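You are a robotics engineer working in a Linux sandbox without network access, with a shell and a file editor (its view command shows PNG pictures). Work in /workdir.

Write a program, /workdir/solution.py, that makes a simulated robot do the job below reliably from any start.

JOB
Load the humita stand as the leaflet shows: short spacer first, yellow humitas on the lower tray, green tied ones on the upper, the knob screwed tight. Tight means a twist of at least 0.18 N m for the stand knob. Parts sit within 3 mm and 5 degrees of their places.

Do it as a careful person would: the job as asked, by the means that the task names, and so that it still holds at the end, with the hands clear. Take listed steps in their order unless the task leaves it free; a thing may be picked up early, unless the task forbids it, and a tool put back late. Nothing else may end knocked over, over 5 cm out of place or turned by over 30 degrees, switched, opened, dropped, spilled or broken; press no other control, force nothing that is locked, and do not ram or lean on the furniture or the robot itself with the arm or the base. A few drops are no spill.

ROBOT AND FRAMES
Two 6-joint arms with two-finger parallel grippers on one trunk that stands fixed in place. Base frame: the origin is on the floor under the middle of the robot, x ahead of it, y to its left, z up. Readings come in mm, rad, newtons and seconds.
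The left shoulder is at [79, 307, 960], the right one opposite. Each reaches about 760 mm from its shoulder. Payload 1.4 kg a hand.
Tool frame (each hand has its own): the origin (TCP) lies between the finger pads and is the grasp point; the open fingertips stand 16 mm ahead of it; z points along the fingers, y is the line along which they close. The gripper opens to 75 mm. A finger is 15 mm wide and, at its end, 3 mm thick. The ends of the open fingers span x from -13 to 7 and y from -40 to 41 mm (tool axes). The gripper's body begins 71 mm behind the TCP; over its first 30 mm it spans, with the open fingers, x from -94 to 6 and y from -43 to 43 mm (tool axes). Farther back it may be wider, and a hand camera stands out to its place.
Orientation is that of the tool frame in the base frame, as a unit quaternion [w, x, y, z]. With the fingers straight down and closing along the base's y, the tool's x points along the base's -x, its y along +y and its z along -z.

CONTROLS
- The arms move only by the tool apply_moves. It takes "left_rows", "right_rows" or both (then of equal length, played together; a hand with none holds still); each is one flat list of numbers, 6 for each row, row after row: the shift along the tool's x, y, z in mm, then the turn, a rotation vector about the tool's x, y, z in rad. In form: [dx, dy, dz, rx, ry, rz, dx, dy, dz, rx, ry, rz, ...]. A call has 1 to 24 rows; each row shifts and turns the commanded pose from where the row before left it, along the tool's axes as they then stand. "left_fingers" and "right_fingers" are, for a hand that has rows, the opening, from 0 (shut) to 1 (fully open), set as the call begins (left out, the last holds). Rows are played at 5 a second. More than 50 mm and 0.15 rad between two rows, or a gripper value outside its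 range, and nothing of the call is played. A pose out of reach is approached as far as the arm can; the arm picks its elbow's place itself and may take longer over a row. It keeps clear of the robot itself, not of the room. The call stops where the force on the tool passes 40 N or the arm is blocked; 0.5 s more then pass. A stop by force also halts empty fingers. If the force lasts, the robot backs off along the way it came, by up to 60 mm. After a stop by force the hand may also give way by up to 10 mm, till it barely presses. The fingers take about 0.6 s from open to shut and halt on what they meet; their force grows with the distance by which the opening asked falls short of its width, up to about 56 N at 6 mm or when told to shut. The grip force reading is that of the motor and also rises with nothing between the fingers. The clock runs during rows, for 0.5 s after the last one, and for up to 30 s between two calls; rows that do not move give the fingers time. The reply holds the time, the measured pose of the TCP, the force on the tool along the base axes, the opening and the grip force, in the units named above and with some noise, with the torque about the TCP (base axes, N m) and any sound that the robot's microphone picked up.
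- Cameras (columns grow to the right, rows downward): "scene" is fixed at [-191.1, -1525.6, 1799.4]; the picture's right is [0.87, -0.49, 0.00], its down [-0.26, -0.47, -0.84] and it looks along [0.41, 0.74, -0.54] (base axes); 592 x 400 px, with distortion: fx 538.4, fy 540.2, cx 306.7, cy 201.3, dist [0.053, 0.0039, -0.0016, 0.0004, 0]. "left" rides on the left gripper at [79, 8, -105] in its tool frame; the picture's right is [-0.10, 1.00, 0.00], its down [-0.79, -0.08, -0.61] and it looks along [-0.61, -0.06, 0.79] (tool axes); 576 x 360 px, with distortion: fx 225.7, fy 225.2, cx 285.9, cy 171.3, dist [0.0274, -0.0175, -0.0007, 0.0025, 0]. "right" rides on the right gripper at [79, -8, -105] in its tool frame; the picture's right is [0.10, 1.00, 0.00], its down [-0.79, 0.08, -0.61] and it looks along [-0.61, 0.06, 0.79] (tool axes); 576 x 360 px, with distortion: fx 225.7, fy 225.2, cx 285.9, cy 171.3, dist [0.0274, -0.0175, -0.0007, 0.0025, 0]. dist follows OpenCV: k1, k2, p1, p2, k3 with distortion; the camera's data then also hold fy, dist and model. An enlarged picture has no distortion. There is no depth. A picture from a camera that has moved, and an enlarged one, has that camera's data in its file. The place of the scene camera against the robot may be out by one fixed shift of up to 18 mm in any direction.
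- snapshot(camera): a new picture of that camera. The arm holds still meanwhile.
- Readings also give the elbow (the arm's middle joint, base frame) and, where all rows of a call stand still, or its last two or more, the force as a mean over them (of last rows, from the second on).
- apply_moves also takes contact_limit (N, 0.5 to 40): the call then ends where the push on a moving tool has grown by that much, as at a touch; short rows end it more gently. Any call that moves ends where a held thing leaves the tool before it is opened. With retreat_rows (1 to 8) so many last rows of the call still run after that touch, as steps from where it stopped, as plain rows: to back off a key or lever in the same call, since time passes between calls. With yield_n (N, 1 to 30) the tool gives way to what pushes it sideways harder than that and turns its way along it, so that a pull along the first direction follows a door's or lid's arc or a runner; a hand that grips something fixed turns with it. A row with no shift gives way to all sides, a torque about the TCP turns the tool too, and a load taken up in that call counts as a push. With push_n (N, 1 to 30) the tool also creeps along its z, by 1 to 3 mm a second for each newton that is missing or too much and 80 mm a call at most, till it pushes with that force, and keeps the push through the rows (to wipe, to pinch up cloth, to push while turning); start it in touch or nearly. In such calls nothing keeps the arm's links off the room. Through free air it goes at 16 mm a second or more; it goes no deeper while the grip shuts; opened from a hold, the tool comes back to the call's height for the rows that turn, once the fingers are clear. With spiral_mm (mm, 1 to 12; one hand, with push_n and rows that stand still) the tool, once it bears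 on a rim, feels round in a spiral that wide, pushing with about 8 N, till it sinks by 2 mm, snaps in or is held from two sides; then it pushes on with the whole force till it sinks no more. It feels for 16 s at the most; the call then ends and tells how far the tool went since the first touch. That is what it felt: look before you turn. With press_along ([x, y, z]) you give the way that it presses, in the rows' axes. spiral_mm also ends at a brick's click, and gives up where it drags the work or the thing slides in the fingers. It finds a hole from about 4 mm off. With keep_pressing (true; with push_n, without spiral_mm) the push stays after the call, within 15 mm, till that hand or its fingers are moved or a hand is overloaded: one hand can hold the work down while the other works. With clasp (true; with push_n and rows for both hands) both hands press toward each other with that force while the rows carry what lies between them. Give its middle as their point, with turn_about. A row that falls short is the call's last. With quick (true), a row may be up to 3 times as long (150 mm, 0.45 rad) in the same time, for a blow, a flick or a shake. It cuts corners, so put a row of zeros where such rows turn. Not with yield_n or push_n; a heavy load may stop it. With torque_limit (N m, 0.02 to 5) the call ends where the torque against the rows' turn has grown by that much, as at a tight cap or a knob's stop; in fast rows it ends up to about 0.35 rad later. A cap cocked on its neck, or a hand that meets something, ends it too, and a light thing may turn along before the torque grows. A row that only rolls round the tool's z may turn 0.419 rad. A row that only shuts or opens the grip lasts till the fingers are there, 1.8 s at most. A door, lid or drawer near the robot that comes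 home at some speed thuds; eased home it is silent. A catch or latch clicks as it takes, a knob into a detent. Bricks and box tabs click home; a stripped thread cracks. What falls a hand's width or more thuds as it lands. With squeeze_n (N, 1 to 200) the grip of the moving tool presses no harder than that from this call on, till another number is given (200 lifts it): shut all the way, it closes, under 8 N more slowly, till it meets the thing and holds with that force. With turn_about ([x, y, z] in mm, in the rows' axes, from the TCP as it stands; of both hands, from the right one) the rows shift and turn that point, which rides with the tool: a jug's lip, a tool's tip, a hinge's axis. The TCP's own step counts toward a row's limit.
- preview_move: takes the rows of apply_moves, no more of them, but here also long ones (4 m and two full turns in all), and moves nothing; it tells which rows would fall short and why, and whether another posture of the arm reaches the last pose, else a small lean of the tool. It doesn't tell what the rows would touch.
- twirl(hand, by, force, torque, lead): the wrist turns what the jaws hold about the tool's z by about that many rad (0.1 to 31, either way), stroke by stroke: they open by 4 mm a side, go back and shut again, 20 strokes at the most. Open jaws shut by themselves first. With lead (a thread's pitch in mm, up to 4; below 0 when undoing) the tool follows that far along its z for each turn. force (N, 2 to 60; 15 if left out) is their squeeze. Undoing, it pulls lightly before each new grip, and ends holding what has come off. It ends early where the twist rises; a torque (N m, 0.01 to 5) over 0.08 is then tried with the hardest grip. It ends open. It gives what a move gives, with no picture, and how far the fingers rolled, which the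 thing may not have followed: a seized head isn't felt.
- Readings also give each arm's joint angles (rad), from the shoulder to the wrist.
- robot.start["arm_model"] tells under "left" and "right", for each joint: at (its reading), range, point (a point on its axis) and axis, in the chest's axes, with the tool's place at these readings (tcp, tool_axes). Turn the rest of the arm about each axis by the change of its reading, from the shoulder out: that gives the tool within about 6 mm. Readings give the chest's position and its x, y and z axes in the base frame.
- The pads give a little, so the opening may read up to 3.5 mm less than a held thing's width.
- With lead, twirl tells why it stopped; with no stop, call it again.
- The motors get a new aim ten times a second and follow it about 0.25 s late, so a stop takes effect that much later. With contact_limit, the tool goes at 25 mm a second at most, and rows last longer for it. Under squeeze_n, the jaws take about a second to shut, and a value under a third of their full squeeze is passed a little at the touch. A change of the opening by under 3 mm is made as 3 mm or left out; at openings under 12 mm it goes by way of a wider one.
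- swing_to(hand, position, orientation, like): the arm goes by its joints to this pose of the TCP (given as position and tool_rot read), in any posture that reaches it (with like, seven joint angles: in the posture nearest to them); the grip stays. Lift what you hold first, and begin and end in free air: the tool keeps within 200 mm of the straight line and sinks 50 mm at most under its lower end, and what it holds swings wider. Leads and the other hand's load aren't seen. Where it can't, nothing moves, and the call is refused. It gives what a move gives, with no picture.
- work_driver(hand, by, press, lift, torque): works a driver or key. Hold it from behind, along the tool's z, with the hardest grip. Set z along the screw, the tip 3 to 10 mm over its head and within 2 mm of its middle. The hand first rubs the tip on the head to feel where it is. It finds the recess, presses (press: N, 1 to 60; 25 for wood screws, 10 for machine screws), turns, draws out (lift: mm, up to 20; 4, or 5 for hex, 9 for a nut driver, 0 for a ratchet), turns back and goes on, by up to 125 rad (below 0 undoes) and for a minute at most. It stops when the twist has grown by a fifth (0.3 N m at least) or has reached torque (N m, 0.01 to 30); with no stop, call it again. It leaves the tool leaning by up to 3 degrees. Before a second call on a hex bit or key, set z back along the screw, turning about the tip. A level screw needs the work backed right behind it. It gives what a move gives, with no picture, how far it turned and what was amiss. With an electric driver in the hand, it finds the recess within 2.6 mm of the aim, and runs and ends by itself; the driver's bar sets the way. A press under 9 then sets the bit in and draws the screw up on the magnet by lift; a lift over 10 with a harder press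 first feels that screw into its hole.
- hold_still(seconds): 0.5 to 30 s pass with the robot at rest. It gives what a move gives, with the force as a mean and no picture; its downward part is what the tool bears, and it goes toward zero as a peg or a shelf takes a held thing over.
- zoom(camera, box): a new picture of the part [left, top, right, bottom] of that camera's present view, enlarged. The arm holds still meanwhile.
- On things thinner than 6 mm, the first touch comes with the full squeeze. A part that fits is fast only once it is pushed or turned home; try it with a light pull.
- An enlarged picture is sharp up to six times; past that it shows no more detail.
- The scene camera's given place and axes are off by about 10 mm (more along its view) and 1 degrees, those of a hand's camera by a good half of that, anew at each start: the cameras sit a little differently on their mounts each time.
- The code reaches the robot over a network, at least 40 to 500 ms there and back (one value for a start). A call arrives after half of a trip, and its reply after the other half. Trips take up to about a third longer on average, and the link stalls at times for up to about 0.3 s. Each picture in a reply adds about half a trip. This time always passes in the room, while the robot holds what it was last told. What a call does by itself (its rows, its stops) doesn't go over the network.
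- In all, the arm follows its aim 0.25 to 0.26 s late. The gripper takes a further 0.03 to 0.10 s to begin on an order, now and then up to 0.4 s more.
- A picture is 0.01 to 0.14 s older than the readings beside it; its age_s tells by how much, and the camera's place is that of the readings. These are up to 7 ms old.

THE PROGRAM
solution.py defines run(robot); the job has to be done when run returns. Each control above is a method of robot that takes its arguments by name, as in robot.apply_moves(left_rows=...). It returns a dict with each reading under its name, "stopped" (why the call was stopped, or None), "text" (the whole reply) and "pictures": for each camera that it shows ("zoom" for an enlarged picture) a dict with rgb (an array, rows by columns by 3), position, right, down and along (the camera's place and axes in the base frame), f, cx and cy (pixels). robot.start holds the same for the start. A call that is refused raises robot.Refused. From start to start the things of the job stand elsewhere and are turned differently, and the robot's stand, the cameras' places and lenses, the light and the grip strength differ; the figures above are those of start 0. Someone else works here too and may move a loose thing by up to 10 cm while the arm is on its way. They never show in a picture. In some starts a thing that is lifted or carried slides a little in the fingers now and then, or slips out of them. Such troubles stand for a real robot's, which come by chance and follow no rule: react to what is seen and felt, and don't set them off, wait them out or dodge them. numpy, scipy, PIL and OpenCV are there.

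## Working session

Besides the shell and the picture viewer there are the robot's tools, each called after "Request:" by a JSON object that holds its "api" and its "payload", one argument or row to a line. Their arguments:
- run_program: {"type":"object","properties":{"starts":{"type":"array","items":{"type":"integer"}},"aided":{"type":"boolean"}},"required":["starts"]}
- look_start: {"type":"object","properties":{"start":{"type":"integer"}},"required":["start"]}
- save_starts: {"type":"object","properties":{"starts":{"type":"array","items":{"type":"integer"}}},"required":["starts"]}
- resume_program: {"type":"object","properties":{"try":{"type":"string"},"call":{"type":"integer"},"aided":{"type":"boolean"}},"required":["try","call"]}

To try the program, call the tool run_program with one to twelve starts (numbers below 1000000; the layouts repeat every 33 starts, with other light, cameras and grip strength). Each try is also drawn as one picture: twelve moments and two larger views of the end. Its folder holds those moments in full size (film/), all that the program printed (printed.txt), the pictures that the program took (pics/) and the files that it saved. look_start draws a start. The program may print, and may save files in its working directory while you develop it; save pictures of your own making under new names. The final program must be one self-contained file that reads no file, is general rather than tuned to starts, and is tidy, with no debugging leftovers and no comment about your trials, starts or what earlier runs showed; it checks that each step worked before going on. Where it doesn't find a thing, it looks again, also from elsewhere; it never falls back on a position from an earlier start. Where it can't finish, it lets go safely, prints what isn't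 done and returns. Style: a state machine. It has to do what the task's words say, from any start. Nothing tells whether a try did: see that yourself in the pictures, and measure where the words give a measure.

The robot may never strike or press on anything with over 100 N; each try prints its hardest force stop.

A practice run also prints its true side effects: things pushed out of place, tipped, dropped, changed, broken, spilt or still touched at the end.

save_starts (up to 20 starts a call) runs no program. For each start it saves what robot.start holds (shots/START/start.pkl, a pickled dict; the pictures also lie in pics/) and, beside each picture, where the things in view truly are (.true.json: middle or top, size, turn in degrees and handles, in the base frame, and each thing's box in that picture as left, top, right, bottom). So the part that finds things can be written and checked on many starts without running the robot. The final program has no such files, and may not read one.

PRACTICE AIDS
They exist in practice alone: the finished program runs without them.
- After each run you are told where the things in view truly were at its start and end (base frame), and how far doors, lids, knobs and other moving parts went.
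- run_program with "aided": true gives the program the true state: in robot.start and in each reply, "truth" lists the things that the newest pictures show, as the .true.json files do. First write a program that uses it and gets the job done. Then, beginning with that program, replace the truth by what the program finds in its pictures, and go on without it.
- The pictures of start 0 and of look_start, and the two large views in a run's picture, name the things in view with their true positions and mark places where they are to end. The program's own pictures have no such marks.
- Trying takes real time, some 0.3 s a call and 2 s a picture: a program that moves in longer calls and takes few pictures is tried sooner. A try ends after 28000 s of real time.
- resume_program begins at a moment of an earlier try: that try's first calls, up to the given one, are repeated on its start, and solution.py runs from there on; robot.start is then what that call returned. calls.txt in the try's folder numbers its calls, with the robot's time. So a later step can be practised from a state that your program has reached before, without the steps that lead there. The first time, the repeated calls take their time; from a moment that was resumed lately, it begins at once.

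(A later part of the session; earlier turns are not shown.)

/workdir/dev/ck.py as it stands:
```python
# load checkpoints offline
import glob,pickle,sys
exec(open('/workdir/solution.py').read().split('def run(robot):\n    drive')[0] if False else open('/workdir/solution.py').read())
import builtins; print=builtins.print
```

```bash
cd /workdir && cat src/p7*
```

```text
# ---------------------------------------------------------------- two arms at one table

def rest_joints(side):
    return np.array([0.7 * SIGN[side], -0.15, 1.85, 1.2, 0, 0])


class Cell:
    """The arms and the world that they share; one arm works while the other rests out of its way."""

    def __init__(self, robot):
        self.robot, self.world = robot, World()
        self.arms = [Arm(robot, 'right'), Arm(robot, 'left')]
        self.active = None

    def spread_arms(self):
        for arm in self.arms:
            arm.follow([rest_joints(arm.side)], opening=8)

    def park(self):
        if self.active:
            arm = self.active
            self.travel(arm, arm.cal.tool(rest_joints(arm.side)))
            self.active = None

    def travel(self, arm, T, wait=0, opening=None, margin=16.0):
        """Move a hand to a pose through free air."""
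        if self.active is not arm:
            self.park()
            self.active = arm
        if opening is not None and opening > arm.opening:
            arm.opening = opening
        for _ in range(3):
            why = arm.follow(self.world.route(arm, T, margin), 130 if arm.held else 220, wait, opening=opening)
            arm.check_hold()
            if not why:
                return
            if 'out of reach' not in why:
                break
        raise Trouble('the %s arm was stopped on its way: %s' % (arm.side, why))

    def hover(self, arm, T, opening=None):
        """Travel to where fine work begins, and renew the arm's aim there, since it strays with time."""
        self.travel(arm, T, 2, opening)
        if arm.weight < HEAVY:
            arm.anchor()

    def nearest_arm(self, point):
        """The arm that is to look at a point: the working one, unless it is much farther from it."""
        return min(self.arms, key=lambda arm: max(norm(point - shoulder(arm.side)), 560) - 20 * (arm is self.active))


# ---------------------------------------------------------------- finding and measuring things

TABLE_REGION = (150, -780), (960, 780)
HALF_PICTURES = ([0, 0, 320, 200], [256, 0, 576, 200])
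# Hand poses for pictures of the whole table: x, y (outward), z, azimuth (outward) and tilt in degrees.
OVERVIEW = [(300, 430, 1000, 10, 3), (430, 410, 1010, 5, 22), (440, 140, 1010, -15, 22), (300, 130, 1000, -15, 3)]
SECOND_OVERVIEW = [(260, 520, 975, -20, 0), (470, 500, 975, -20, 28), (510, 270, 975, 35, 28),
                   (480, 80, 975, -50, 30), (260, 260, 965, 0, -5)]


class Eyes:
    """Everything that is done with the hands' cameras."""

    def __init__(self, cell):
        self.cell, self.world = cell, cell.world
        self.calibrator = Calibrator(cell.arms)

    def overview(self, arm, x, y, z, azimuth, tilt):
        s = SIGN[arm.side]
        self.cell.travel(arm, shift(x, y * s, z) @ pointing(deg(azimuth * s), deg(tilt)), wait=3, opening=8)
        views = [View(arm.robot.zoom(camera=arm.side, box=box)['pictures']['zoom'], arm) for box in HALF_PICTURES]
        if len(arm.samples) < 2 * len(OVERVIEW):
            arm.samples += views
            arm.table_colour = table_colour(arm.samples)
        return views

    def sight_tray(self, arm, guess):
        """Add a picture of a tray on the table to the calibration."""
        calibrator = self.calibrator
        known = calibrator.count(arm)
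        away = [norm(T[:2, 3] - guess[:2, 3]) for T, _ in calibrator.markers]
        marker = int(np.argmin(away)) if min(away, default=NEVER) < 200 else None
        if marker is not None:
            guess = upright(*guess[:3, 3], yaw_of(calibrator.markers[marker][0]))
        view = photograph(arm, apply(guess, ring(160 if known < 3 else 135)))
        for pitch in [0] if known else deg([0, -3.5, 3.5, -7, 7]):
            T, count = find_tray(view, view.pitched(guess, pitch), span=60 if known < 3 else 24)
            if T is not None:
                calibrator.add(view, calibrator.add_marker(T, True) if marker is None else marker, T, count)
                calibrator.solve()
                return

    def calibrate_roughly(self, places):
        """Look over the table, and use each tray that shows on the way to calibrate the arms."""
        views = []
        for arm in self.cell.arms:
            for place in places:
                views += self.overview(arm, *place)
                top = TopView(views[-2:], *TABLE_REGION, 4.0)
                near = (norm(top.points - views[-1].eye[:2], axis=-1) < 590) & (top.points[..., 0] > 430)
                for x, y, _, likeness in top.candidates('tray', near, 2):
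                    if likeness > (0.6 if self.calibrator.count(arm) else 0.38):
                        self.sight_tray(arm, upright(x, y, TABLE))
        return views

    def sighting_poses(self, arm, count):
        """Postures, as unlike as can be, from which a tray shows well; each with that tray's pose."""
        trays = np.array([T for T, _ in self.calibrator.markers] + [t.pose for t in self.world.of('tray')])
        trays = trays[[k for k, T in enumerate(trays) if not (norm(trays[:k, :2, 3] - T[:2, 3], axis=1) < 200).any()]]
        r, bearing, z, azimuth, tilt = grid(
            np.arange(300, 620, 50), deg(np.arange(-45, 61, 15)) * -SIGN[arm.side],
            (830, 900, 980) if self.world.of('foot') else (950, 1000), deg(np.arange(-90, 91, 30)),
            deg([-10, 10, 28, 45]))
        x, y, _ = shoulder(arm.side)
        poses = shift(x + r * np.cos(bearing), y + r * np.sin(bearing), z) @ pointing(bearing + azimuth, tilt)
        cameras = poses @ arm.cal.mount
        p = apply(inv(cameras), trays[:, :3, 3])
        far, u, v = norm(p, axis=2), p[..., 0] / p[..., 2], p[..., 1] / p[..., 2]
        shows = ((p[..., 2] > 0) & (abs(u) < 0.8) & (v > -0.55) & (v < 0.3 * abs(u) - 0.05) & (far > 170)
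                 & (far < 560) & ((cameras[:, 2, 3, None] - TABLE) / far > 0.48))
        good = np.nonzero(shows.any(1) & (joint_room(arm.cal.joints(poses)) > 0.12))[0]
        good = good[self.world.clearance(arm, poses[good], 10) > 45]
        if not len(good):
            return []
        poses, which = poses[good], np.where(shows, far, np.inf).argmin(1)[good]
        q = arm.cal.joints(poses)
        features = np.c_[q * (1.5, 1.5, 1.2, 1, 1, 0.7), which]
        picks = [norm(features - features.mean(0), axis=1).argmin()]
        while len(picks) < count:
            picks.append(norm(features[:, None] - features[picks], axis=2).min(1).argmax())
        order = [picks.pop(0)]
        while picks:
            order.append(picks.pop(norm(q[picks] - q[order[-1]], axis=1).argmin()))
        return [(poses[k], trays[which[k]]) for k in order]

    def calibrate(self):
        """Find how the arms truly stand, from many pictures of the trays. True if they agree."""
        calibrator = self.calibrator
        views = self.calibrate_roughly(SECOND_OVERVIEW if self.cell.active else OVERVIEW)
        if not calibrator.markers:
            return False
        self.take_stock(views, 0.6)
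        for arm in self.cell.arms[::-1]:
            for T, tray in self.sighting_poses(arm, 10):
                self.cell.travel(arm, T, wait=3, opening=8, margin=30)
                self.sight_tray(arm, tray)
        return min(map(calibrator.count, self.cell.arms)) >= 5 and np.median(np.abs(calibrator.solve())) < 2

    def overviews(self, places):
        """Pictures of the whole table, from both hands."""
        arms = sorted(self.cell.arms, key=lambda arm: arm is not self.cell.active)
        return [view for arm in arms for place in places for view in self.overview(arm, *place)]

    def refresh(self, views, screens=()):
        """Bring pictures up to the newest calibration, with some clouds blanked out of them."""
        for view in views:
            view.screens, view.layers = list(screens), {}
            view.update()

    def follow_stand(self, views):
        """Find the stand roughly, in case someone has moved it."""
        self.refresh(views)
        world, (foot,) = self.world, self.world.of('foot')
        widest = world.top_tray() or foot
        top = TopView(views, widest.xy - 280, widest.xy + 280, floor=widest.pose[2, 3])
        for x, y, _, likeness in top.candidates(widest.kind, norm(top.points - widest.xy, axis=-1) < 130, 1):
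            if likeness > 0.4 and norm((x, y) - widest.xy) > 10:
                world.move_stand(shift(*(x, y) - widest.xy) @ foot.pose)

    def take_stock(self, views, lenience):
        """Find, in pictures of the whole table, all things that lie on it; one that the stand hides keeps its place."""
        world, begun = self.world, self.world.begun
        earlier = [t for t in world.of(*SMALL, 'tray') if begun and t.on_table]
        world.things = [t for t in world.things if begun and (t.kind in ('board', 'foot') or not t.on_table)]
        stand = [apply(t.pose, ring(8, ROD_TOP)) if t.kind == 'foot' else t.hull(4) for t in world.on_stand()]
        self.refresh(views, [np.vstack(stand)] if world.top_tray() else [])
        top = TopView(views, *TABLE_REGION)
        if not begun:
            world.corners = top.table_outline()
        for kind in COUNTS:
            world.things += find_things(world, top, kind, lenience)
        for thing in earlier:
            taken = [t.prisms()[0] for t in world.of(*SMALL, 'tray') if t.on_table]
            if thing.kind in self.missing() and not top.is_free(thing.xy) and side_gaps(thing.xy, taken) > 10:
                world.things.append(thing)
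        if not begun:
            world.back = max([t.xy[0] + SHAPES[t.kind][0][2] for t in world.things] + [520])

    def missing(self):
        return [kind for kind, count in COUNTS.items() if len(self.world.of(kind)) < count]

    def face(self, arm, point, distance, steep, turn=0.0, without=(), spread=15.0, opening=None):
        """Bring the camera to where it sees a point well."""
        T, cost = self.world.viewpoint(arm, point, distance, deg(steep), deg(turn), without, spread)
        if cost > 100:
            raise Trouble('no place from which to look')
        self.cell.travel(arm, T, wait=3, opening=opening)

    def remeasure(self, arm, thing, reach=7.0):
        """A thing's pose by a picture from where the hand is, or None if it doesn't show where it should."""
        view = photograph(arm, thing.hull(16))
        if thing.kind == 'tray':
            T, _ = find_tray(view, thing.pose, span=24, least=30)
            return T if T is None else upright(*T[:2, 3], thing.pose[2, 3], yaw_of(T))
        T, borne_out = measure(self.world, [view], thing.kind, thing.pose, reach)
        return T if borne_out > 0.5 else None

    def locate(self, arm, thing, opening=None):
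        """Measure a loose thing from near by."""
        for turn in (0, 35):
            self.face(arm, apply(thing.pose, (0, 0, 12)), 250 if thing.kind in ('tray', 'foot') else 200, 58, turn,
                      [thing], 48 if thing.kind in HUMITAS else 20, opening)
            if not thing.on_table:
                self.sight_top_tray(arm)
            T = self.remeasure(arm, thing)
            if T is not None:
                thing.pose = T
                return
        if thing.kind != 'foot' and not thing.fitted:
            self.world.things.remove(thing)
        raise Unseen('the %s is not where it was' % thing.kind)

    def locate_rod(self, arm, whole_turn=False):
        """Measure the rod's top from two sides, and with it the stand."""
        world = self.world
        foot, = world.of('foot')
        covered = max([108] + [t.pose[2, 3] + t.height - TABLE for t in world.on_stand() if t.kind == 'tray'])
        yaws = deg([0] if covered > 125 else np.arange(-45, 45, 1.5) if whole_turn else np.arange(-9, 9.1))
        for turns, reach in (((-35, 35), 4), ((55, -10), 8)):
            views = []
            for turn in turns:
                self.face(arm, apply(foot.pose, (0, 0, 134)), 160, 35, turn, world.on_stand(), 8)
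                views.append(photograph(arm, apply(foot.pose, np.vstack([ring(14, 104), ring(14, 152)]))))
            T, clarity = match_edges(views, foot.pose, lambda eye: rod_edges(eye, covered), yaws, reach)
            if clarity > 0.27:
                world.move_stand(upright(*T[:2, 3], TABLE, yaw_of(T)))
                return
        raise Unseen('the rod is not where it was')

    def sight_top_tray(self, arm):
        """Measure the stand's top tray from where the hand is. Returns the picture if the tray showed in it."""
        tray = self.world.top_tray()
        view = photograph(arm, tray.hull(5))
        for span in (12, 30):
            T, _ = find_tray(view, tray.pose, span, least=25)
            if T is not None:
                self.world.move_top_tray(T)
                return view
        return None

    def views_of_top_tray(self, arm, point, distance, steep, spread=15.0, turns=(0, -35, 35)):
        """Pictures that show the top tray, taken one by one on the way round a point of the stand."""
        for turn in turns:
            self.face(arm, point, distance, steep, turn, self.world.of(*HUMITAS, 'knob', 'tray'), spread)
            view = self.sight_top_tray(arm)
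            if view:
                yield view

    def locate_stand(self, arm):
        """Measure the stand, whichever way it is turned."""
        (foot,), tray = self.world.of('foot'), self.world.top_tray()
        if not tray:
            self.locate(arm, foot)
            self.locate_rod(arm, whole_turn=True)
        elif not any(self.views_of_top_tray(arm, apply(tray.pose, (0, 0, 10)), 260, 62)):
            raise Unseen('the stand is not where it was')
        elif abs(wrap(yaw_of(tray.pose) - yaw_of(foot.pose), np.pi / 2)) > deg(8):
            foot.pose = upright(*foot.xy, TABLE, yaw_of(tray.pose))

    def search_top_tray(self, lenience):
        """Find all loose things that lie on the stand's top tray."""
        world, tray = self.world, self.world.top_tray()
        middle = apply(tray.pose, TRAY_FLOOR * UP)
        views = list(self.views_of_top_tray(self.cell.nearest_arm(middle), middle, 260, 65))
        top = TopView(views, tray.xy - 150, tray.xy + 150, floor=tray.pose[2, 3] + TRAY_FLOOR)
        on_table = world.loose(*SMALL)
        world.things = [t for t in world.things if t not in on_table]
        for kind in HUMITAS + ('knob',) if views else ():
            world.things += find_things(world, top, kind, lenience + 0.15)
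        world.things += on_table

    def is_seated(self, arm, thing):
        """Whether a spacer, a tray or the knob shows on the rod at the pose that it is thought to have."""
        if thing.kind in SPACERS:
            return self.spacer_shows(arm, thing)
        if thing.kind == 'knob':
            return self.knob_gap(arm) < THREAD_LENGTH + 4
        height = thing.pose[2, 3]
        seen = any(self.views_of_top_tray(arm, apply(thing.pose, (0, 0, 10)), 240, 55))
        return seen and abs(thing.pose[2, 3] - height) < 6

    def misplacement(self, arm, humita, thorough=True):
        """How far a humita on the top tray is from its place in the nearest pocket, as a share of what is allowed.

        Only pictures from two sides tell whether one of its ends rests on a fence."""
        world, tray, views = self.world, self.world.top_tray(), []
        point, seen_at = apply(humita.pose, (0, 0, 12)), tray.pose
        across = np.degrees(wrap(yaw_of(humita.pose) + np.pi / 2 - heading(point - shoulder(arm.side)), np.pi))
        for _ in self.views_of_top_tray(arm, point, 220, 50, 52, np.copysign(1, across) * np.array([45, -35, 0])):
            for view in views:
                view.move(tray.pose @ inv(seen_at))
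            view, seen_at = photograph(arm, humita.hull(16)), tray.pose
            T, borne_out = measure(world, [view], humita.kind, humita.pose, 5.0)
            if borne_out > 0.5:
                humita.pose = T
                views.append(view)
                for reach in (5.0, 3.0) if len(views) > 1 else ():
                    T = fit_outline(views, OUTLINES[humita.kind], T if reach < 5 else level(T),
                                    [4, 4, 3, 0.03, 0.1, 0.1], reach, world.barriers(T))[0]
                offset = min(inv(tray.pose @ POCKETS) @ T, key=lambda X: norm(X[:2, 3]))
                share = max(norm(offset[:2, 3]) / 3, abs(wrap(yaw_of(offset), np.pi)) / deg(5),
                            (offset[2, 3] + 45 * abs(offset[2, 0])) / 4.8)
                if len(views) > 1 or share > 1.5 or share < 0.55 and not thorough:
                    break
        if not views:
            raise Unseen('the %s does not show on the tray' % humita.kind)
        humita.pose = T
        return share

    def spacer_shows(self, arm, spacer):
        """Whether a spacer shows at its seat on the rod."""
        for turn in (0, -35, 35):
            self.face(arm, apply(spacer.pose, (0, 0, spacer.height)), 180, 40, turn, self.world.on_stand(), 10)
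            view = photograph(arm, spacer.hull(16))
            if match_edges([view], spacer.pose, lambda eye: spacer_edges(eye, spacer.height))[1] > 0.09:
                return True
        return False

    def knob_gap(self, arm):
        """How far the knob stands above the top tray's hub; endless if it does not show there."""
        knob, tray = self.world.of('knob')[0], self.world.top_tray()
        for _ in self.views_of_top_tray(arm, apply(knob.pose, (0, 0, 5)), 210, 38):
            hub = upright(*apply(tray.pose, (0, 0, tray.height / 2))[:2], tray.pose[2, 3] + tray.height)
            T, borne_out, _ = fit_outline([photograph(arm, knob.hull(14))], OUTLINES['knob'], hub @ shift(z=4),
                                          [0.5, 0.5, 6, 0.02, 0.02, 1e-4], 7.0)
            if borne_out > 0.45:
                knob.pose = upright(*hub[:2, 3], T[2, 3])
                return T[2, 3] - hub[2, 3]
        return np.inf

    def inspect(self, arm):
        """Measure how the held thing sits in the hand. A spacer has play enough on the rod to do without."""
        thing = arm.held
        if thing.kind in SPACERS:
            return
        guess = arm.tool @ inv(thing.grasp)
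        view = photograph(arm, thing.hull(10, guess))
        guess = view.tool @ inv(thing.grasp)
        if thing.kind == 'tray':
            T, _ = find_tray(view, guess, least=25)
        elif thing.kind in HUMITAS:
            T, borne_out, _ = fit_outline([view], OUTLINES[thing.kind], guess, [3, 1, 2, 0.02, 0.05, 0.02], 5.0)
            T = T if borne_out > 0.45 else None
        else:
            T, borne_out, _ = fit_outline([view], OUTLINES['knob'], guess, [5, 5, 2.5, 0.02, 0.02, 1e-4], 3.0, (), 0.2)
            T = T if borne_out > 0.55 else None
        if T is not None:
            thing.grasp = inv(T) @ view.tool
```

```bash
cd /workdir && cat src/p2*; cat src/p4*
```

```text
# ---------------------------------------------------------------- the arm's true pose

CAMERA_MOUNT = {'left': pose((79.3, 7.7, -104.2), (-0.496, -0.548, 1.602)),
                'right': pose((79.1, -7.7, -104.0), (-0.533, -0.484, 1.4155))}
STIFFNESS = np.array([80, 80, 80, 10, 10, 10.0])                 # N m / rad
FRICTION = np.array([5.5, 7, 7.5, 10.8, 11, 10.5]) * 1e-3        # lag of a moving joint without load
FRICTION_GROWTH = np.array([0, 1.7, 1.7, 8, 8, 0]) * 1e-3        # and for each N m that it bears
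DROOP = np.array([0, 3.4, 3.3, -1, 0, 0]) * 1e-3
BACKLASH = np.array([2.7, 1.5, 0.8, 1.4, 1.8, 0.9]) * 1e-3
MOST_SAG = 62.0                                                  # a greater lead of the command counts as a blocked arm
HEAVY = 2.0                                                      # from this weight on, a load bends the arm much
MID_POSTURE = np.array([0, 0.7, 1.3, 0.9, 0, 0])


class Calibration:
    """How the true tool and camera poses follow from an arm's joint readings."""

    PARTS = dict(base_turn=[0.015] * 3, base_shift=[15.0] * 3, mount_turn=[0.012] * 3,
                 mount_shift=[4.0] * 3, offset=[1e-4] + [0.045] * 5, gain=[0.005] * 5 + [0.001],
                 sag=[1e-6, 0.001, 0.001, 0.01, 0.01, 0.003], backlash=[0.0005] * 6)
    SPREAD = np.concatenate(list(PARTS.values()))

    def __init__(self, side, x=None):
        self.side = side
        self.x = np.zeros(len(self.SPREAD)) if x is None else x
        ends = np.cumsum([len(v) for v in self.PARTS.values()])
        self.part = dict(zip(self.PARTS, np.split(self.x * self.SPREAD, ends[:-1])))
        centre = shoulder(side) + (400, 0, -150)
        self.base = pose(centre + self.part['base_shift'], self.part['base_turn']) @ shift(*-centre)
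        self.mount = pose(self.part['mount_shift'], self.part['mount_turn']) @ CAMERA_MOUNT[side]

    def torque(self, q):
        """Rough torque of the arm's own weight at each joint."""
        hand = -0.009 * jacobian(self.side, q, (-34, 0, -96))[..., 2, :]
        fore = 2.5 * np.sin(q[..., 1] + q[..., 2] - ELBOW_BEND)
        hand[..., 1] += fore + 6.2 * np.sin(q[..., 1])
        hand[..., 2] += fore
        return hand

    def error(self, q, torque, play):
        p = self.part
        return (p['offset'] + p['gain'] * (q - MID_POSTURE) + p['sag'] * torque
                - (BACKLASH + p['backlash']) * play)

    def tool(self, q, play=0.0, torque=None):
        torque = self.torque(q) if torque is None else torque
        return self.base @ forward(self.side, q + self.error(q, torque, play))

    def joints(self, T, play=0.0):
        """Joint readings at which the tool truly has pose T."""
        true = inverse(self.side, inv(self.base) @ T)
        q = true - self.part['offset']
        return true - self.error(q, self.torque(q), play)


# ---------------------------------------------------------------- moving an arm

class Trouble(Exception):
    """A step did not work out as it should."""


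class Unseen(Trouble):
    """A thing does not show where it should."""


def play_after(play, path):
    """Where the joints sit in their backlash once they have gone this way."""
    for step in np.diff(path, axis=0):
        play = np.clip(play + step / np.maximum(BACKLASH, 0.002), -1, 1)
    return play


class Arm:
    """Joint-space control of one soft arm, with its friction and the sag under a load made good."""

    def __init__(self, robot, side):
        self.robot, self.side = robot, side
        self.cal = Calibration(side)
        self.q = None
        self.play = np.zeros(6)             # where each joint sits in its backlash, -1 to 1
        self.weight = 0.0                   # of what the hand holds
        self.push = np.zeros(3)             # the force that the hand is to exert besides
        self.held = None
        self.opening = 75.0
        self.failures = []                  # tool poses of the grasps that have not led to their end
        self.samples, self.table_colour = [], None      # pictures of the table, and its colour in them
        self.read(robot.start)
        self.command = self.q.copy()
        self.anchored = False               # whether the robot's own aim is known to equal the command

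    def read(self, reply):
        side, s = self.side, SIGN[self.side]
        j = reply[side + '_joint angles']
        q = np.array([-s * j[0], j[1], j[3], j[4], -s * (j[5] - np.pi / 2), -s * j[6]])
        J = jacobian(side, q)[:3]
        miss = reply[side + '_position'] - forward(side, q)[:3, 3]
        q += J.T @ np.linalg.solve(J @ J.T + 200.0 ** 2 * np.eye(3), miss)
        if self.q is not None:
            self.play = play_after(self.play, [self.q, q])
        self.q = q
        self.force = np.array(reply[side + '_contact_force'])
        self.moment = np.array(reply[side + '_moment'])
        self.width = reply[side + '_gripper_width']
        self.clock = reply['clock']
        self.reply = reply

    @property
    def tool(self):
        return self.cal.tool(self.q, self.play)

    def load(self, q):
        """Torque at each joint from the push, and from as much of the held weight as the arm can bear."""
        J = jacobian(self.side, q)[..., :3, :] * 1e-3
        give = norm(J @ (J[..., 2, :] / STIFFNESS)[..., None], axis=-2) * 1e3
        return -np.minimum(self.weight, MOST_SAG / give) * J[..., 2, :] - self.push @ J

    def sag(self, q):
        """What the command needs beyond the joints' angles to hold them there, friction apart."""
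        return -self.load(q) / STIFFNESS - DROOP

    def friction(self, q):
        return FRICTION + FRICTION_GROWTH * np.abs(self.cal.torque(q) + self.load(q))

    @property
    def lag(self):
        """How far the command is ahead of the joints, beyond what the load explains."""
        return self.command - self.q - self.sag(self.q)

    def anchor(self):
        """Give the arm an absolute aim, so that the commanded pose is known from here on."""
        aim = np.clip(self.command if self.anchored else self.q + self.sag(self.q), COMMAND_MIN, COMMAND_MAX)
        T, s = forward(self.side, aim), SIGN[self.side]
        x, y, z, w = Rotation.from_matrix(T[:3, :3]).as_quat().tolist()
        like = np.array([-s * aim[0], aim[1], 0, aim[2], aim[3], np.pi / 2 - s * aim[4], -s * aim[5]])
        try:
            self.read(self.robot.swing_to(hand=self.side, position=T[:3, 3].tolist(),
                                          orientation=[w, x, y, z], like=like.tolist()))
        except self.robot.Refused:
            return
        self.command, self.anchored = aim, not self.reply['stopped']

    def send(self, commands, wait=0, opening=None, **options):
        """Play joint commands as rows. Returns why the arm did not get through them, or None."""
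        if not self.anchored:
            self.anchor()
        steps = []
        for q in np.clip(np.reshape(commands, (-1, 6)), COMMAND_MIN, COMMAND_MAX):
            before = steps[-1] if steps else self.command
            move = inv(forward(self.side, before)) @ forward(self.side, q)
            count = int(max(norm(move[:3, 3]) / 44, norm(turn_of(move)) / 0.135)) + 1
            steps += [before + (q - before) * k / count for k in range(1, count + 1)]
        steps += [steps[-1] if steps else self.command] * wait
        if opening is not None:
            self.opening = opening
            options[self.side + '_fingers'] = float(np.clip(opening / 75, 0, 1))
        for part in np.array_split(steps, (len(steps) + 23) // 24):
            poses = forward(self.side, np.vstack([self.command, part]))
            moves = inv(poses[:-1]) @ poses[1:]
            rows = np.round(np.c_[moves[:, :3, 3], turn_of(moves)], 7)
            self.read(self.robot.apply_moves(**{self.side + '_rows': rows.ravel().tolist()}, **options))
            self.command = part[-1]
            why = self.reply['stopped'] or next((key for key in self.reply if 'out of reach' in key), None)
            if why:
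                self.command, self.anchored = self.q.copy(), False
                return why
        return None

    def commands(self, rows):
        """Commands that draw the joints, against their friction, through these angles."""
        lead, last, commands = self.lag, self.q.copy(), []
        for q, sag, friction in zip(rows, self.sag(rows), self.friction(rows)):
            moved = np.abs(q - last) > 0.0015
            lead = np.where(moved, 0.95 * friction * np.sign(q - last), lead)
            last = np.where(moved, q, last)
            commands.append(last + lead + sag)
        return commands

    def follow(self, waypoints, speed=200.0, wait=0, **options):
        """Move through joint waypoints, starting and ending gently."""
        if not self.anchored:
            self.anchor()
        path = np.vstack([self.q, waypoints])
        fine = np.vstack([np.linspace(a, b, 6, endpoint=False) for a, b in zip(path, path[1:])] + [path[-1]])
        length = np.r_[0, np.cumsum(np.maximum(norm(np.diff(forward(self.side, fine)[:, :3, 3], axis=0), axis=1),
                                               norm(np.diff(fine, axis=0), axis=1) * 200) + 1e-6)]
        count = int(length[-1] / (speed / 5)) + 1
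        weights = np.ones(count + 2 * (count > 1))
        weights[0], weights[-1] = 0.6, 0.25
        weights[-2:-1] = 0.6
        marks = np.cumsum(weights) / weights.sum() * length[-1]
        rows = np.stack([np.interp(marks, length, fine[:, j]) for j in range(6)], -1)
        play, why = self.play, self.send(self.commands(rows), wait, **options)
        if not why:
            self.play = play_after(play, np.vstack([path[0], rows + np.outer(marks / marks[-1], self.q - rows[-1])]))
        return why

    def through(self, poses):
        """Joint waypoints for a series of tool poses that begins near the present one."""
        q = self.cal.joints(poses, self.play)
        return self.cal.joints(poses, np.clip(self.play + (q - self.q) / np.maximum(2 * BACKLASH, 0.004), -1, 1))

    def leant(self, T, point=PINCH):
        """T, with the fingers leant outward about a point as far as the stretched arm needs to get there."""
        tip = apply(T, point)
        pivot = upright(*tip, heading(tip - shoulder(self.side)))
        poses = pivot @ spin(1, -deg(np.arange(0, 7.1, 0.25))) @ inv(pivot) @ T
        elbow = self.cal.joints(poses)[:, 2]
        return poses[np.argmax(elbow >= min(Q_MIN[2] + 0.02, elbow.max()))]

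    def glide(self, T, speed=60.0, wait=0, **options):
        """Move the tool in a straight line."""
        start, T = self.tool, self.leant(T)
        turn, way = turn_of(inv(start) @ T), T[:3, 3] - start[:3, 3]
        count = int(max(norm(way) / 12, norm(turn) / 0.1)) + 1
        path = self.through(np.array([shift(*way * k / count) @ start @ pose(turn=turn * k / count)
                                      for k in range(1, count + 1)]))
        if joint_room(path).min() < -0.17:
            raise Trouble('a pose is out of reach')
        why = self.follow(path, speed, wait, **options)
        if why and 'out of reach' in why:
            why = self.follow(path[norm(path - self.q, axis=1).argmin():], speed, wait, **options)
        self.check_hold()
        if why and 'out of reach' not in why:
            raise Trouble('the %s arm was stopped: %s' % (self.side, why))

    def miss(self, T, point=(0, 0, 0), axes=3):
        """How far a point of the tool is from where it would be at pose T; with two axes, height apart."""
        return norm((apply(T, point) - apply(self.tool, point))[:axes])

    def reaches(self, poses):
        return joint_room(self.cal.joints(np.array([self.leant(T) for T in poses]))).min() > -0.05

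    def settle(self, T, level=0.8, height=1.5, turn=deg(1.0), point=(0, 0, 0), tries=6):
        """Correct the tool's pose till a point of it is within the tolerances. True on success."""
        scale = 1 / np.array([level, level, height, turn, turn, turn])
        boost, T = np.zeros(6), self.leant(T, point)
        for attempt in range(tries + 1):
            now = self.tool
            miss = np.r_[apply(T, point) - apply(now, point), turn_of(T @ inv(now))] * scale
            if max(norm(miss[:2]), abs(miss[2]), norm(miss[3:])) < 1:
                return True
            if attempt < tries:
                lag, friction, before = self.lag, self.friction(self.q), self.q.copy()
                step = self.best_step(jacobian(self.side, self.q, point) * scale[:, None], miss)
                way = np.sign(step)
                slack = np.where(way * lag > 0.5 * friction, 0.5, 1) * np.maximum(0, 0.85 * friction - way * lag)
                step += way * BACKLASH * (1 - way * self.play)
                most = 1.5 * friction + 0.008
                self.send([self.q + step + self.sag(self.q) + np.clip(lag + way * (slack + boost), -most, most)], wait=1)
                stuck = (way != 0) & (way * (self.q - before) < 0.3 * np.abs(step))
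                boost = np.where(stuck, boost + 0.08 * friction, 0)
        return False

    def best_step(self, J, miss):
        """Joint step that promises the least miss, given that each joint that moves is a little off."""
        best, best_cost, lag = np.zeros(6), np.inf, self.lag
        for use in np.array(list(itertools.product((False, True), repeat=6))[1:]):
            step = np.zeros(6)
            step[use] = np.linalg.lstsq(J[:, use], miss, rcond=None)[0]
            doubt = np.where(step * lag > 0, 0.0014, 0.0024) * use
            cost = norm(J @ step - miss) ** 2 + norm(J * doubt) ** 2
            if cost < best_cost and step[2] >= min(0, Q_MIN[2] - 0.02 - self.q[2]):
                best, best_cost = step, cost
        return best

    def rest(self, rows=2, **options):
        return self.send([], rows, **options)

    def check_hold(self):
        """Raise Trouble if the fingers are no longer as far apart as the held thing is wide."""
        if self.held and 'left the tool' in (self.reply['stopped'] or ''):
            self.rest(5)
        if self.held and self.width < 0.6 * GRIPS[self.held.kind].width:
            raise Trouble('the %s is not in the hand' % self.part_with().kind)

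    def part_with(self):
        """Count the hand as empty. Returns what it held."""
        thing, self.held, self.weight, self.push = self.held, None, 0.0, np.zeros(3)
        thing.grasp = None
        return thing


# ---------------------------------------------------------------- things, and the room they take

ROD_TOP = 146.0
MARGIN = 3.0        # the least gap that is planned between the hand's rough outline and other things
HUMITAS = ('yellow humita', 'green humita')
SPACERS = ('short spacer', 'long spacer')
SMALL = HUMITAS + SPACERS + ('knob',)
COUNTS = {'board': 2, 'tray': 2, 'foot': 1, 'yellow humita': 4, 'green humita': 4, 'knob': 1, 'long spacer': 1,
          'short spacer': 1}
# Upright prisms with rounded corners: half length, half width, radius, height.
SHAPES = {'foot': [(0, 0, 70, 10), (0, 0, 7.5, ROD_TOP)], 'tray': [(0, 0, 119, 11), (0, 0, 14, 30)],
          'short spacer': [(0, 0, 12, 22)], 'long spacer': [(0, 0, 12, 36)], 'knob': [(0, 0, 18, 33)],
          'yellow humita': [(35, 12, 10, 25)], 'green humita': [(35, 12, 10, 25)], 'board': [(160, 52.5, 0, 6)]}
POCKETS = spin(2, np.arange(4) * np.pi / 2) @ upright(74.5, 0, TRAY_FLOOR, np.pi / 2)
FENCES = [(0, -26, 30, 1.25), (0, 26, 30, 1.25), (-48.5, 0, 1.25, 15), (48.5, 0, 1.25, 15)]     # middle, half sizes
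TABLE_PRISM = (0, 0, 0, 5000, 5000, 0, TABLE)
BODY_PRISMS = [(0, 0, 0, 150, 435, 0, 855), (60, 300, 0, 0, 0, 55, 990), (60, -300, 0, 0, 0, 55, 990)]


class Thing:
    """A loose thing; its pose has the origin in the middle of its underside."""

    def __init__(self, kind, T):
        self.kind, self.pose = kind, T
        self.height = SHAPES[kind][-1][3]
        self.grasp = None       # the tool's pose in the thing's frame, while it is held
        self.fitted = False     # whether it has its place on the stand
        self.tries = 0          # how often it has been laid in a pocket, or turned on the rod

    @property
    def xy(self):
        return self.pose[:2, 3]

    def prisms(self, T=None):
        """Rows of x, y, yaw, half length, half width, radius, top."""
        T = self.pose if T is None else T
        return [(T[0, 3], T[1, 3], yaw_of(T), a, b, r, T[2, 3] + h) for a, b, r, h in SHAPES[self.kind]]

    @property
    def on_table(self):
        return self.pose[2, 3] < TABLE + 10

    def rim(self, z=0.0, grow=0.0):
        """Points round its footprint, in its own frame."""
        a, b, r, _ = SHAPES[self.kind][0]
        points = ring(r + grow + 1e-3, z, 12 if r < 30 else 36) @ spin(2, 0.01)[:3, :3]
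        points[:, :2] += np.sign(points[:, :2]) * (a, b)
        return np.vstack([points, (points + np.roll(points, 1, 0)) / 2]) if a else points

    def hull(self, margin=0.0, T=None):
        """Points round its body, in the base frame."""
        points = np.vstack([self.rim(0, margin), self.rim(min(self.height, 36), margin)])
        return apply(self.pose if T is None else T, points)

    def underside(self):
        """Spheres (x, y, z, radius) that stand for it while it is carried."""
        rim = self.rim()
        scales = np.arange(1, 0, -20 / norm(rim[0]))
        points = np.vstack([rim * s for s in scales])
        return np.c_[points, np.zeros(len(points))]


def side_gap(x, y, prism):
    """Level distance of points from a prism; negative inside."""
    px, py, yaw, length, width, radius = map(float, prism[:6])
    dx, dy = x - px, y - py
    if not length:
        return np.sqrt(dx * dx + dy * dy) - radius
    c, s = float(np.cos(yaw)), float(np.sin(yaw))
    u, v = np.abs(dx * c + dy * s) - length, np.abs(dy * c - dx * s) - width
    return np.sqrt(np.maximum(u, 0) ** 2 + np.maximum(v, 0) ** 2) + np.minimum(np.maximum(u, v), 0) - radius


def side_gaps(points, prisms):
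    """Level distance of each point from the nearest prism."""
    x, y = (np.array(points[..., k], 'f4') for k in range(2))
    return functools.reduce(np.minimum, (side_gap(x, y, prism) for prism in prisms), np.full(x.shape, np.inf, 'f4'))


def gaps(points, prisms, far=100.0):
    """Distance of each point from the nearest prism, as far as it is less than far."""
    x, y, z = (np.array(points[..., k], 'f4') for k in range(3))
    least, low, high = np.full(x.shape, far, 'f4'), (x.min(), y.min()), (x.max(), y.max())
    lowest = z.min()
    for prism in prisms:
        if (lowest < prism[6] + far and norm(np.clip(prism[:2], low, high) - prism[:2])
                < np.hypot(prism[3], prism[4]) + prism[5] + far):
            side, above = side_gap(x, y, prism), z - float(prism[6])
            least = np.minimum(least, np.sqrt(np.maximum(side, 0) ** 2 + np.maximum(above, 0) ** 2)
                               + np.minimum(np.maximum(side, above), 0))
    return least


def sphere_gap(spheres, prisms):
    """Least gap between a set of spheres and the prisms."""
    return (gaps(spheres, prisms) - spheres[..., 3]).min(-1)


def hidden(eye, points, prisms):
    """Whether the line of sight from an eye to each point passes through one of the prisms."""
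    way = eye[..., None, :] - points
    return gaps(points[:, None] + np.geomspace(0.003, 0.9, 60)[:, None] * way[..., None, :], prisms, 2).min(-1) < 1


def carry(T, spheres):
    centres = apply(T, spheres[:, :3])
    return np.concatenate([centres, np.broadcast_to(spheres[:, 3:], centres.shape[:-1] + (1,))], -1)


# A finger's cross-sections: z, its edge at -x, its thickness.
FINGER = np.array([(16, -13, 3), (8, -17, 5), (0, -23, 7), (-10, -31, 10), (-20, -40, 13), (-35, -55, 17),
                   (-50, -70, 21), (-62, -94, 23)], float)


def finger_points(opening, side):
    return np.array([(x, side * (opening / 2 + y), z) for z, back, thick in FINGER
                     for x, y in ((7, 0), (7, thick), ((7 + back) / 2, thick), (back, thick / 2), (back, 0))])


@functools.lru_cache(64)
def hand_spheres(side, opening):
    fingers = np.vstack([finger_points(opening, 1), finger_points(opening, -1)])
    body = [(x, y, -78, 15) for x in (-82, -57, -32, -7) for y in (-30, -10, 10, 30)]
    motor = [(-44, 0, z, 30) for z in (-110, -140)]
    camera = [(x, 4 * SIGN[side], -122, 9) for x in (5, 25, 45, 62)] + [(90, 8 * SIGN[side], -121, 19)]
    return np.vstack([np.c_[fingers, np.zeros(len(fingers))], body, motor, camera])


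def arm_spheres(side, T, opening):
    """Spheres that cover hand, wrist and forearm at these tool poses."""
    frames = chain(side, inverse(side, T))
    return np.concatenate([carry(T, hand_spheres(side, opening)),
                           carry(frames[4], np.array([(-55, 0, 0, 36), (0, 0, 0, 36)], float)),
                           carry(frames[2], np.array([(0, 0, z, 42) for z in (100, 150, 200, FORE)]))], -2)


def body_gap(side, q):
    """Gap between the hand and the robot's own body, as the robot reckons it from its readings."""
    return sphere_gap(carry(forward(side, q), hand_spheres(side, 75)[-17:]), BODY_PRISMS)


class World:
    """What is known of the table: its things and how far back it is free."""

    def __init__(self, things=(), back=520.0, corners=None, margin=MARGIN):
        self.things, self.back, self.corners = list(things), back, corners
        self.margin = margin

    def changed(self, without=(), plus=()):
        """A world to plan in, with some things taken away and others added."""
        return World([t for t in self.things if t not in without] + list(plus), self.back, self.corners, self.margin)

    def inside_table(self, points):
        """How far points lie inside the table top's edges."""
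        along = np.roll(self.corners, -1, 0) - self.corners
        inward = along[:, ::-1] * (1, -1) / norm(along, axis=1, keepdims=True)
        inward *= np.sign(((self.corners.mean(0) - self.corners) * inward).sum(1, keepdims=True))
        return (points[..., :2] @ inward.T - (self.corners * inward).sum(1)).min(-1)

    def support(self, kind, T):
        """Height at which a thing rests here, and whether it lies aslant on a board's edge."""
        boards, tray = [b.prisms()[0] for b in self.of('board')], self.top_tray()
        if tray and kind in SMALL and norm(T[:2, 3] - tray.xy) < 112 and T[2, 3] > TABLE + 20:
            return apply(tray.pose, apply(inv(tray.pose), T[:3, 3]) * (1, 1, 0) + TRAY_FLOOR * UP)[2], True
        if kind == 'board' or not boards:
            return TABLE, False
        rim = Thing(kind, T).rim(grow=-4)
        share = (side_gaps(apply(T, np.vstack([rim, 0.6 * rim, 0.3 * rim])), boards) < 0).mean()
        if kind not in HUMITAS:
            return TABLE + 6 * (share > 0.5), False
        return TABLE + min(6, 40 * share, 2.5 + 6 * share), 0 < share < 0.7

    def of(self, *kinds):
        return [t for t in self.things if t.kind in kinds]

    def loose(self, *kinds):
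        return [t for t in self.of(*kinds) if not t.fitted]

    @property
    def begun(self):
        return any(t.fitted for t in self.things)

    def on_stand(self):
        return [t for t in self.things if t.kind == 'foot' or not t.on_table]

    def top_tray(self):
        return max((t for t in self.of('tray') if t.fitted), key=lambda t: t.pose[2, 3], default=None)

    def move_stand(self, T):
        """Give the foot a new pose, and all that it carries with it."""
        move = T @ inv(self.of('foot')[0].pose)
        for thing in self.on_stand():
            thing.pose = move @ thing.pose

    def move_top_tray(self, T):
        """Give the top tray a new pose; the stand beneath shifts with it, and what lies on it also turns."""
        tray = self.top_tray()
        self.move_stand(shift(*T[:2, 3] - tray.xy) @ self.of('foot')[0].pose)
        move, floor = T @ inv(tray.pose), tray.pose[2, 3] - 10
        for thing in [tray] + [t for t in self.of(*HUMITAS) if t.pose[2, 3] > floor]:
            thing.pose = move @ thing.pose

    def prisms(self, without=()):
        room = [TABLE_PRISM, *BODY_PRISMS, (self.back + 525, 0, 0, 500, 2000, 0, TABLE + 70),
                (self.back + 560, 0, 0, 500, 2000, 0, 1500)]
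        return room + [p for t in self.things if t not in without for p in t.prisms()]

    def clearance(self, arm, T, opening, without=(), held=None):
        """Least gap between the arm, with what it holds, and everything else."""
        spheres = arm_spheres(arm.side, T, opening)
        if held:
            spheres = np.concatenate([spheres, carry(T @ inv(held.grasp), held.underside())], -2)
        return sphere_gap(spheres, self.prisms(tuple(without) + (held,)))

    def raised(self, arm, T, z, slope=0.45):
        """T at another height, drawn toward the shoulder as far as the arm needs; a stretched arm lifts loads aslant."""
        inward = (shoulder(arm.side) - T[:3, 3]) * (1, 1, 0)
        least = max(0, min(slope * (z - T[2, 3]), norm(inward) - 550)) * (arm.weight > HEAVY)
        poses = shift(*((least + np.arange(0, 260, 6.0)) * inward[:, None] / norm(inward))) @ shift(z=z - T[2, 3]) @ T
        elbow = arm.cal.joints(poses)[:, 2]
        return poses[np.argmax(elbow > min(Q_MIN[2] + 0.1, max(arm.cal.joints(T)[2], Q_MIN[2]) - 0.02))]

    def route(self, arm, T, margin=16.0):
        """Joint waypoints to T: up, across and down, as low as is safe."""
        start, width = arm.tool, max(arm.width, arm.opening)
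        ends = self.clearance(arm, np.array([start, T]), width, held=arm.held)
        across = np.r_[np.zeros(4), np.ones(24), np.zeros(5)][:, None]
        heights = np.arange(min(start[2, 3], T[2, 3]), 1120, 15)
        for share, slope, z in itertools.product((1, 0.5, 0.1), (0.45, 0), heights):
            a, b = self.raised(arm, start, max(z, start[2, 3]), slope), self.raised(arm, T, max(z, T[2, 3]), 0)
            q = arm.cal.joints(np.array([start + (a - start) * k / 5 for k in range(1, 6)]
                                        + [b + (T - b) * k / 5 for k in range(6)]))
            path = np.clip(np.vstack([q[:4], np.linspace(q[4], q[5], 24), q[6:]]), Q_MIN - 0.02, Q_MAX + 0.02)
            poses = arm.cal.tool(path)
            way = norm(poses[:, None, :3, 3] - [start[:3, 3], T[:3, 3]], axis=2)
            need = np.minimum(margin, (ends - 1.5 + 0.5 * way * across).min(1))
            need = np.minimum(need, share * need + self.margin - MARGIN)
            if (self.clearance(arm, poses, width, held=arm.held) > need).all():
                return path
        raise Trouble('no free way for the %s arm' % arm.side)

    def barriers(self, T):
        """Prisms of the fences, the hub and the rod, if they may hide a part of a thing at this pose."""
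        tray = self.top_tray()
        if not tray or T[2, 3] < tray.pose[2, 3] - 10:
            return []
        fences = [(*apply(P, (x, y, 0))[:2], yaw_of(P), a, b, 0, apply(P, (x, y, 8))[2])
                  for P in tray.pose @ POCKETS for x, y, a, b in FENCES]
        return fences + [t.prisms()[-1] for t in [tray] + self.of('foot') if norm(t.xy - T[:2, 3]) > 20]

    def viewpoint(self, arm, target, distance, steep, turn=0.0, without=(), spread=15.0):
        """Tool pose from which the camera sees a point above the fingers, and the cost of that compromise.

        Best is the given distance and elevation, from the side of the shoulder turned by turn."""
        bearing = heading(target - shoulder(arm.side))
        far, rise, side, ahead = grid(distance * np.array([0.8, 1, 1.25, 1.6]), deg(np.arange(20, 81, 10)),
                                      deg(np.arange(-75, 76, 15)), deg([11, 18, 25]))
        turned = pointing(bearing + side, np.pi / 2 - rise - ahead)
        eye = target - far[:, None] * np.c_[np.cos(rise) * np.cos(bearing + side),
                                            np.cos(rise) * np.sin(bearing + side), -np.sin(rise)]
        poses = shift(*(eye - apply(turned, [arm.cal.mount[:3, 3]])[:, 0]).T) @ turned
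        q = arm.cal.joints(poses)
        cost = (np.abs(np.log(far / distance)) * 2 + np.abs(rise - steep) * 2 + np.abs(side - turn) * 1.5
                + np.abs(ahead - deg(18)) + norm(q - arm.q, axis=1) * 0.15 + 100 * (joint_room(q) < 0.05)
                + 100 * (body_gap(arm.side, q) < 15))
        best = np.argsort(cost)[:120]
        points = target + ring(spread, 0, 8)
        seen = apply(inv(poses[best] @ arm.cal.mount), points)
        prisms = [p for t in self.things if t not in without for p in t.prisms()] + BODY_PRISMS
        lost = hidden(eye[best], points, prisms) | (seen[..., 1] < -0.7 * seen[..., 2])
        cost = cost[best] + 100 * (self.clearance(arm, poses[best], 75, held=arm.held) < 20) + 4 * lost.mean(1)
        return poses[best[cost.argmin()]], cost.min()
```

```bash
cd /workdir && cat dev/sub.py && cat dev/a73.py && cat dev/a65.py && cat dev/mocks.sh && grep -n "inspect\|misplacement\|find_tip\|def " dev/mock.py | head -80
```

```text
def sub(f,a,b,n=1):
    import glob
    f=glob.glob('/workdir/src/'+f+'*')[0]
    s=open(f).read(); assert a in s,(f,a); open(f,'w').write(s.replace(a,b) if n==0 else s.replace(a,b,n))
exec(open('/workdir/dev/ck.py').read())
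d=restore('runs/034_start66/ck_0653.pkl'); job=JOB=d['job']; w=job.world; arm=job.cell.active
h=arm.held; print(arm.side,h.kind,arm.tool[:3,3],D(yaw_of(h.pose)),arm.q, D(lean(h.grasp)))
tray=w.top_tray(); T=tray.pose@job.pocket@h.grasp; T=w.raised(arm,T,T[2,3]+36,0)
print(T[:3,3],arm.cal.joints(T).round(2).tolist(), w.clearance(arm,np.array([arm.tool,T]),44,held=h))
start=arm.tool
for z in range(780,1120,30):
    a,b=w.raised(arm,start,max(z,start[2,3])),w.raised(arm,T,max(z,T[2,3]),0)
    q=arm.cal.joints(np.array([start + (a - start) * k / 5 for k in range(1, 6)]+ [b + (T - b) * k / 5 for k in range(6)]))
    path = np.clip(np.vstack([q[:4], np.linspace(q[4], q[5], 24), q[6:]]), Q_MIN - 0.02, Q_MAX + 0.02)
    c=w.clearance(arm,arm.cal.tool(path),44,held=h)
    print(z,a[:3,3],q[4].round(2).tolist(),c.round().astype(int).tolist())
d=restore('runs/034_start66/ck_0693.pkl'); job=JOB=d['job']; w=job.world
g=w.loose('green humita')[0]
for arm in job.arms:
    for az in (0,np.pi):
        G=level(g.pose)@grasp_of(g.kind,az,deg(np.arange(-20,61,10)))
        print(arm.side,az,reach_cost(arm,G),w.clearance(arm,G,53,[g]+w.of('board')), crowding_cost(w.changed([g]),arm,G,53))
__name__='x'
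exec(open('/workdir/dev/lay.py').read())
import time
class FA:
    def __init__(s,side,far=0):
        s.side=side; x=np.zeros(len(Calibration.SPREAD)); x[3]=-far/15; s.cal=Calibration(side,x); s.held=None; s.weight=0; s.failures=[]
    reaches=Arm.reaches
TR=[]
_n=Plan.next
def nx(s):
    try: r=_n(s)
    except Trouble as e: TR.append('!'+str(e)); raise
    t,f=r; TR.append(f"{'' if f else '~'}{t.thing.kind[:2]}{t.arm.side[0].upper()}{'SWEEP%.0f'%remoteness(t.target[:2,3]) if isinstance(t,Sweep) else ''}:{t.cost:.1f}"); return r
Plan.next=nx
_r=rehearse
def rehearse(w,arms,spot,limit):
    TR.clear(); t0=time.time(); c=_r(w,arms,spot,limit); print('  ',spot[:2,3],'%.0f %.1fs'%(c,time.time()-t0),' '.join(TR),flush=True); return c
for n in map(int,sys.argv[2:]):
    print(n); choose_spot(layout(n),[FA('right',float(sys.argv[1])),FA('left',float(sys.argv[1]))])
#!/bin/bash
# dev/mocks.sh "layouts" slip moves
cd /workdir; echo $1 | tr ' ' '\n' | OMP_NUM_THREADS=1 xargs -P2 -I{} python dev/mock.py {} $2 $3 2>&1 | tail -5
for l in $1; do echo "$l: $(grep -c '^==' /tmp/mock/$l/log.txt) tr $(grep -c '\*\* ' /tmp/mock/$l/log.txt) ev $(grep -E '#### (end|stack|cpu)' /tmp/mock/$l/log.txt | cut -c6- | sed -e "s/'//g" -e 's/short spacer, tray, long spacer, tray, knob/ALL/' | paste -sd' ')"; grep -E 'Trouble|EXC|Not done' /tmp/mock/$l/log.txt | cut -c1-70 | sort | uniq -c | sed 's/  */ /g;s/Trouble: //' | paste -sd';' | cut -c1-400; done
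7:def box(l,w,z0,z1): return np.c_[tuple(grid((-l,l),(-w,w),(z0,z1)))].astype(float)
8:def cyl(r,z0,z1,n=40): return np.vstack([ring(r,z0,n),ring(r,z1,n)])
10:    def __init__(s,kind,T): s.kind,s.T,s.on,s.hand,s.turned=kind,T,None,None,0.0
13:    def __init__(s,seed,slip,moves):
28:    def world(s):
30:    def stack(s): return sorted((o for o in s.objs if o.on is s.foot),key=lambda o:o.T[2,3])
31:    def rest(s,o):
43:    def tool(s,k): return s.cal[k].tool(s.q[k],s.play[k])
44:    def reply(s,stopped=None):
50:    def place(s,o,T):
55:    def step(s,k):
81:    def fallen(s,o): pass
82:    def fingers(s,k,v):
98:    def apply_moves(s,left_rows=None,right_rows=None,left_fingers=None,right_fingers=None,**opt):
113:    def swing_to(s,hand,position,orientation,like=None):
115:    def zoom(s,camera,box):
118:    def render(s,k,f,c):
120:        def poly(P,col,shade=1.0):
132:        def rod(T,z0):
138:        def draw(o):
151:        def hub(T): poly(apply(T,cyl(13.5,3,30)),S,.8); poly(apply(T,ring(13.5,30)),S,1.1); poly(apply(T,box(5.5,5.5,30,30)),(50,50,50))
162:    def verdict(s):
```

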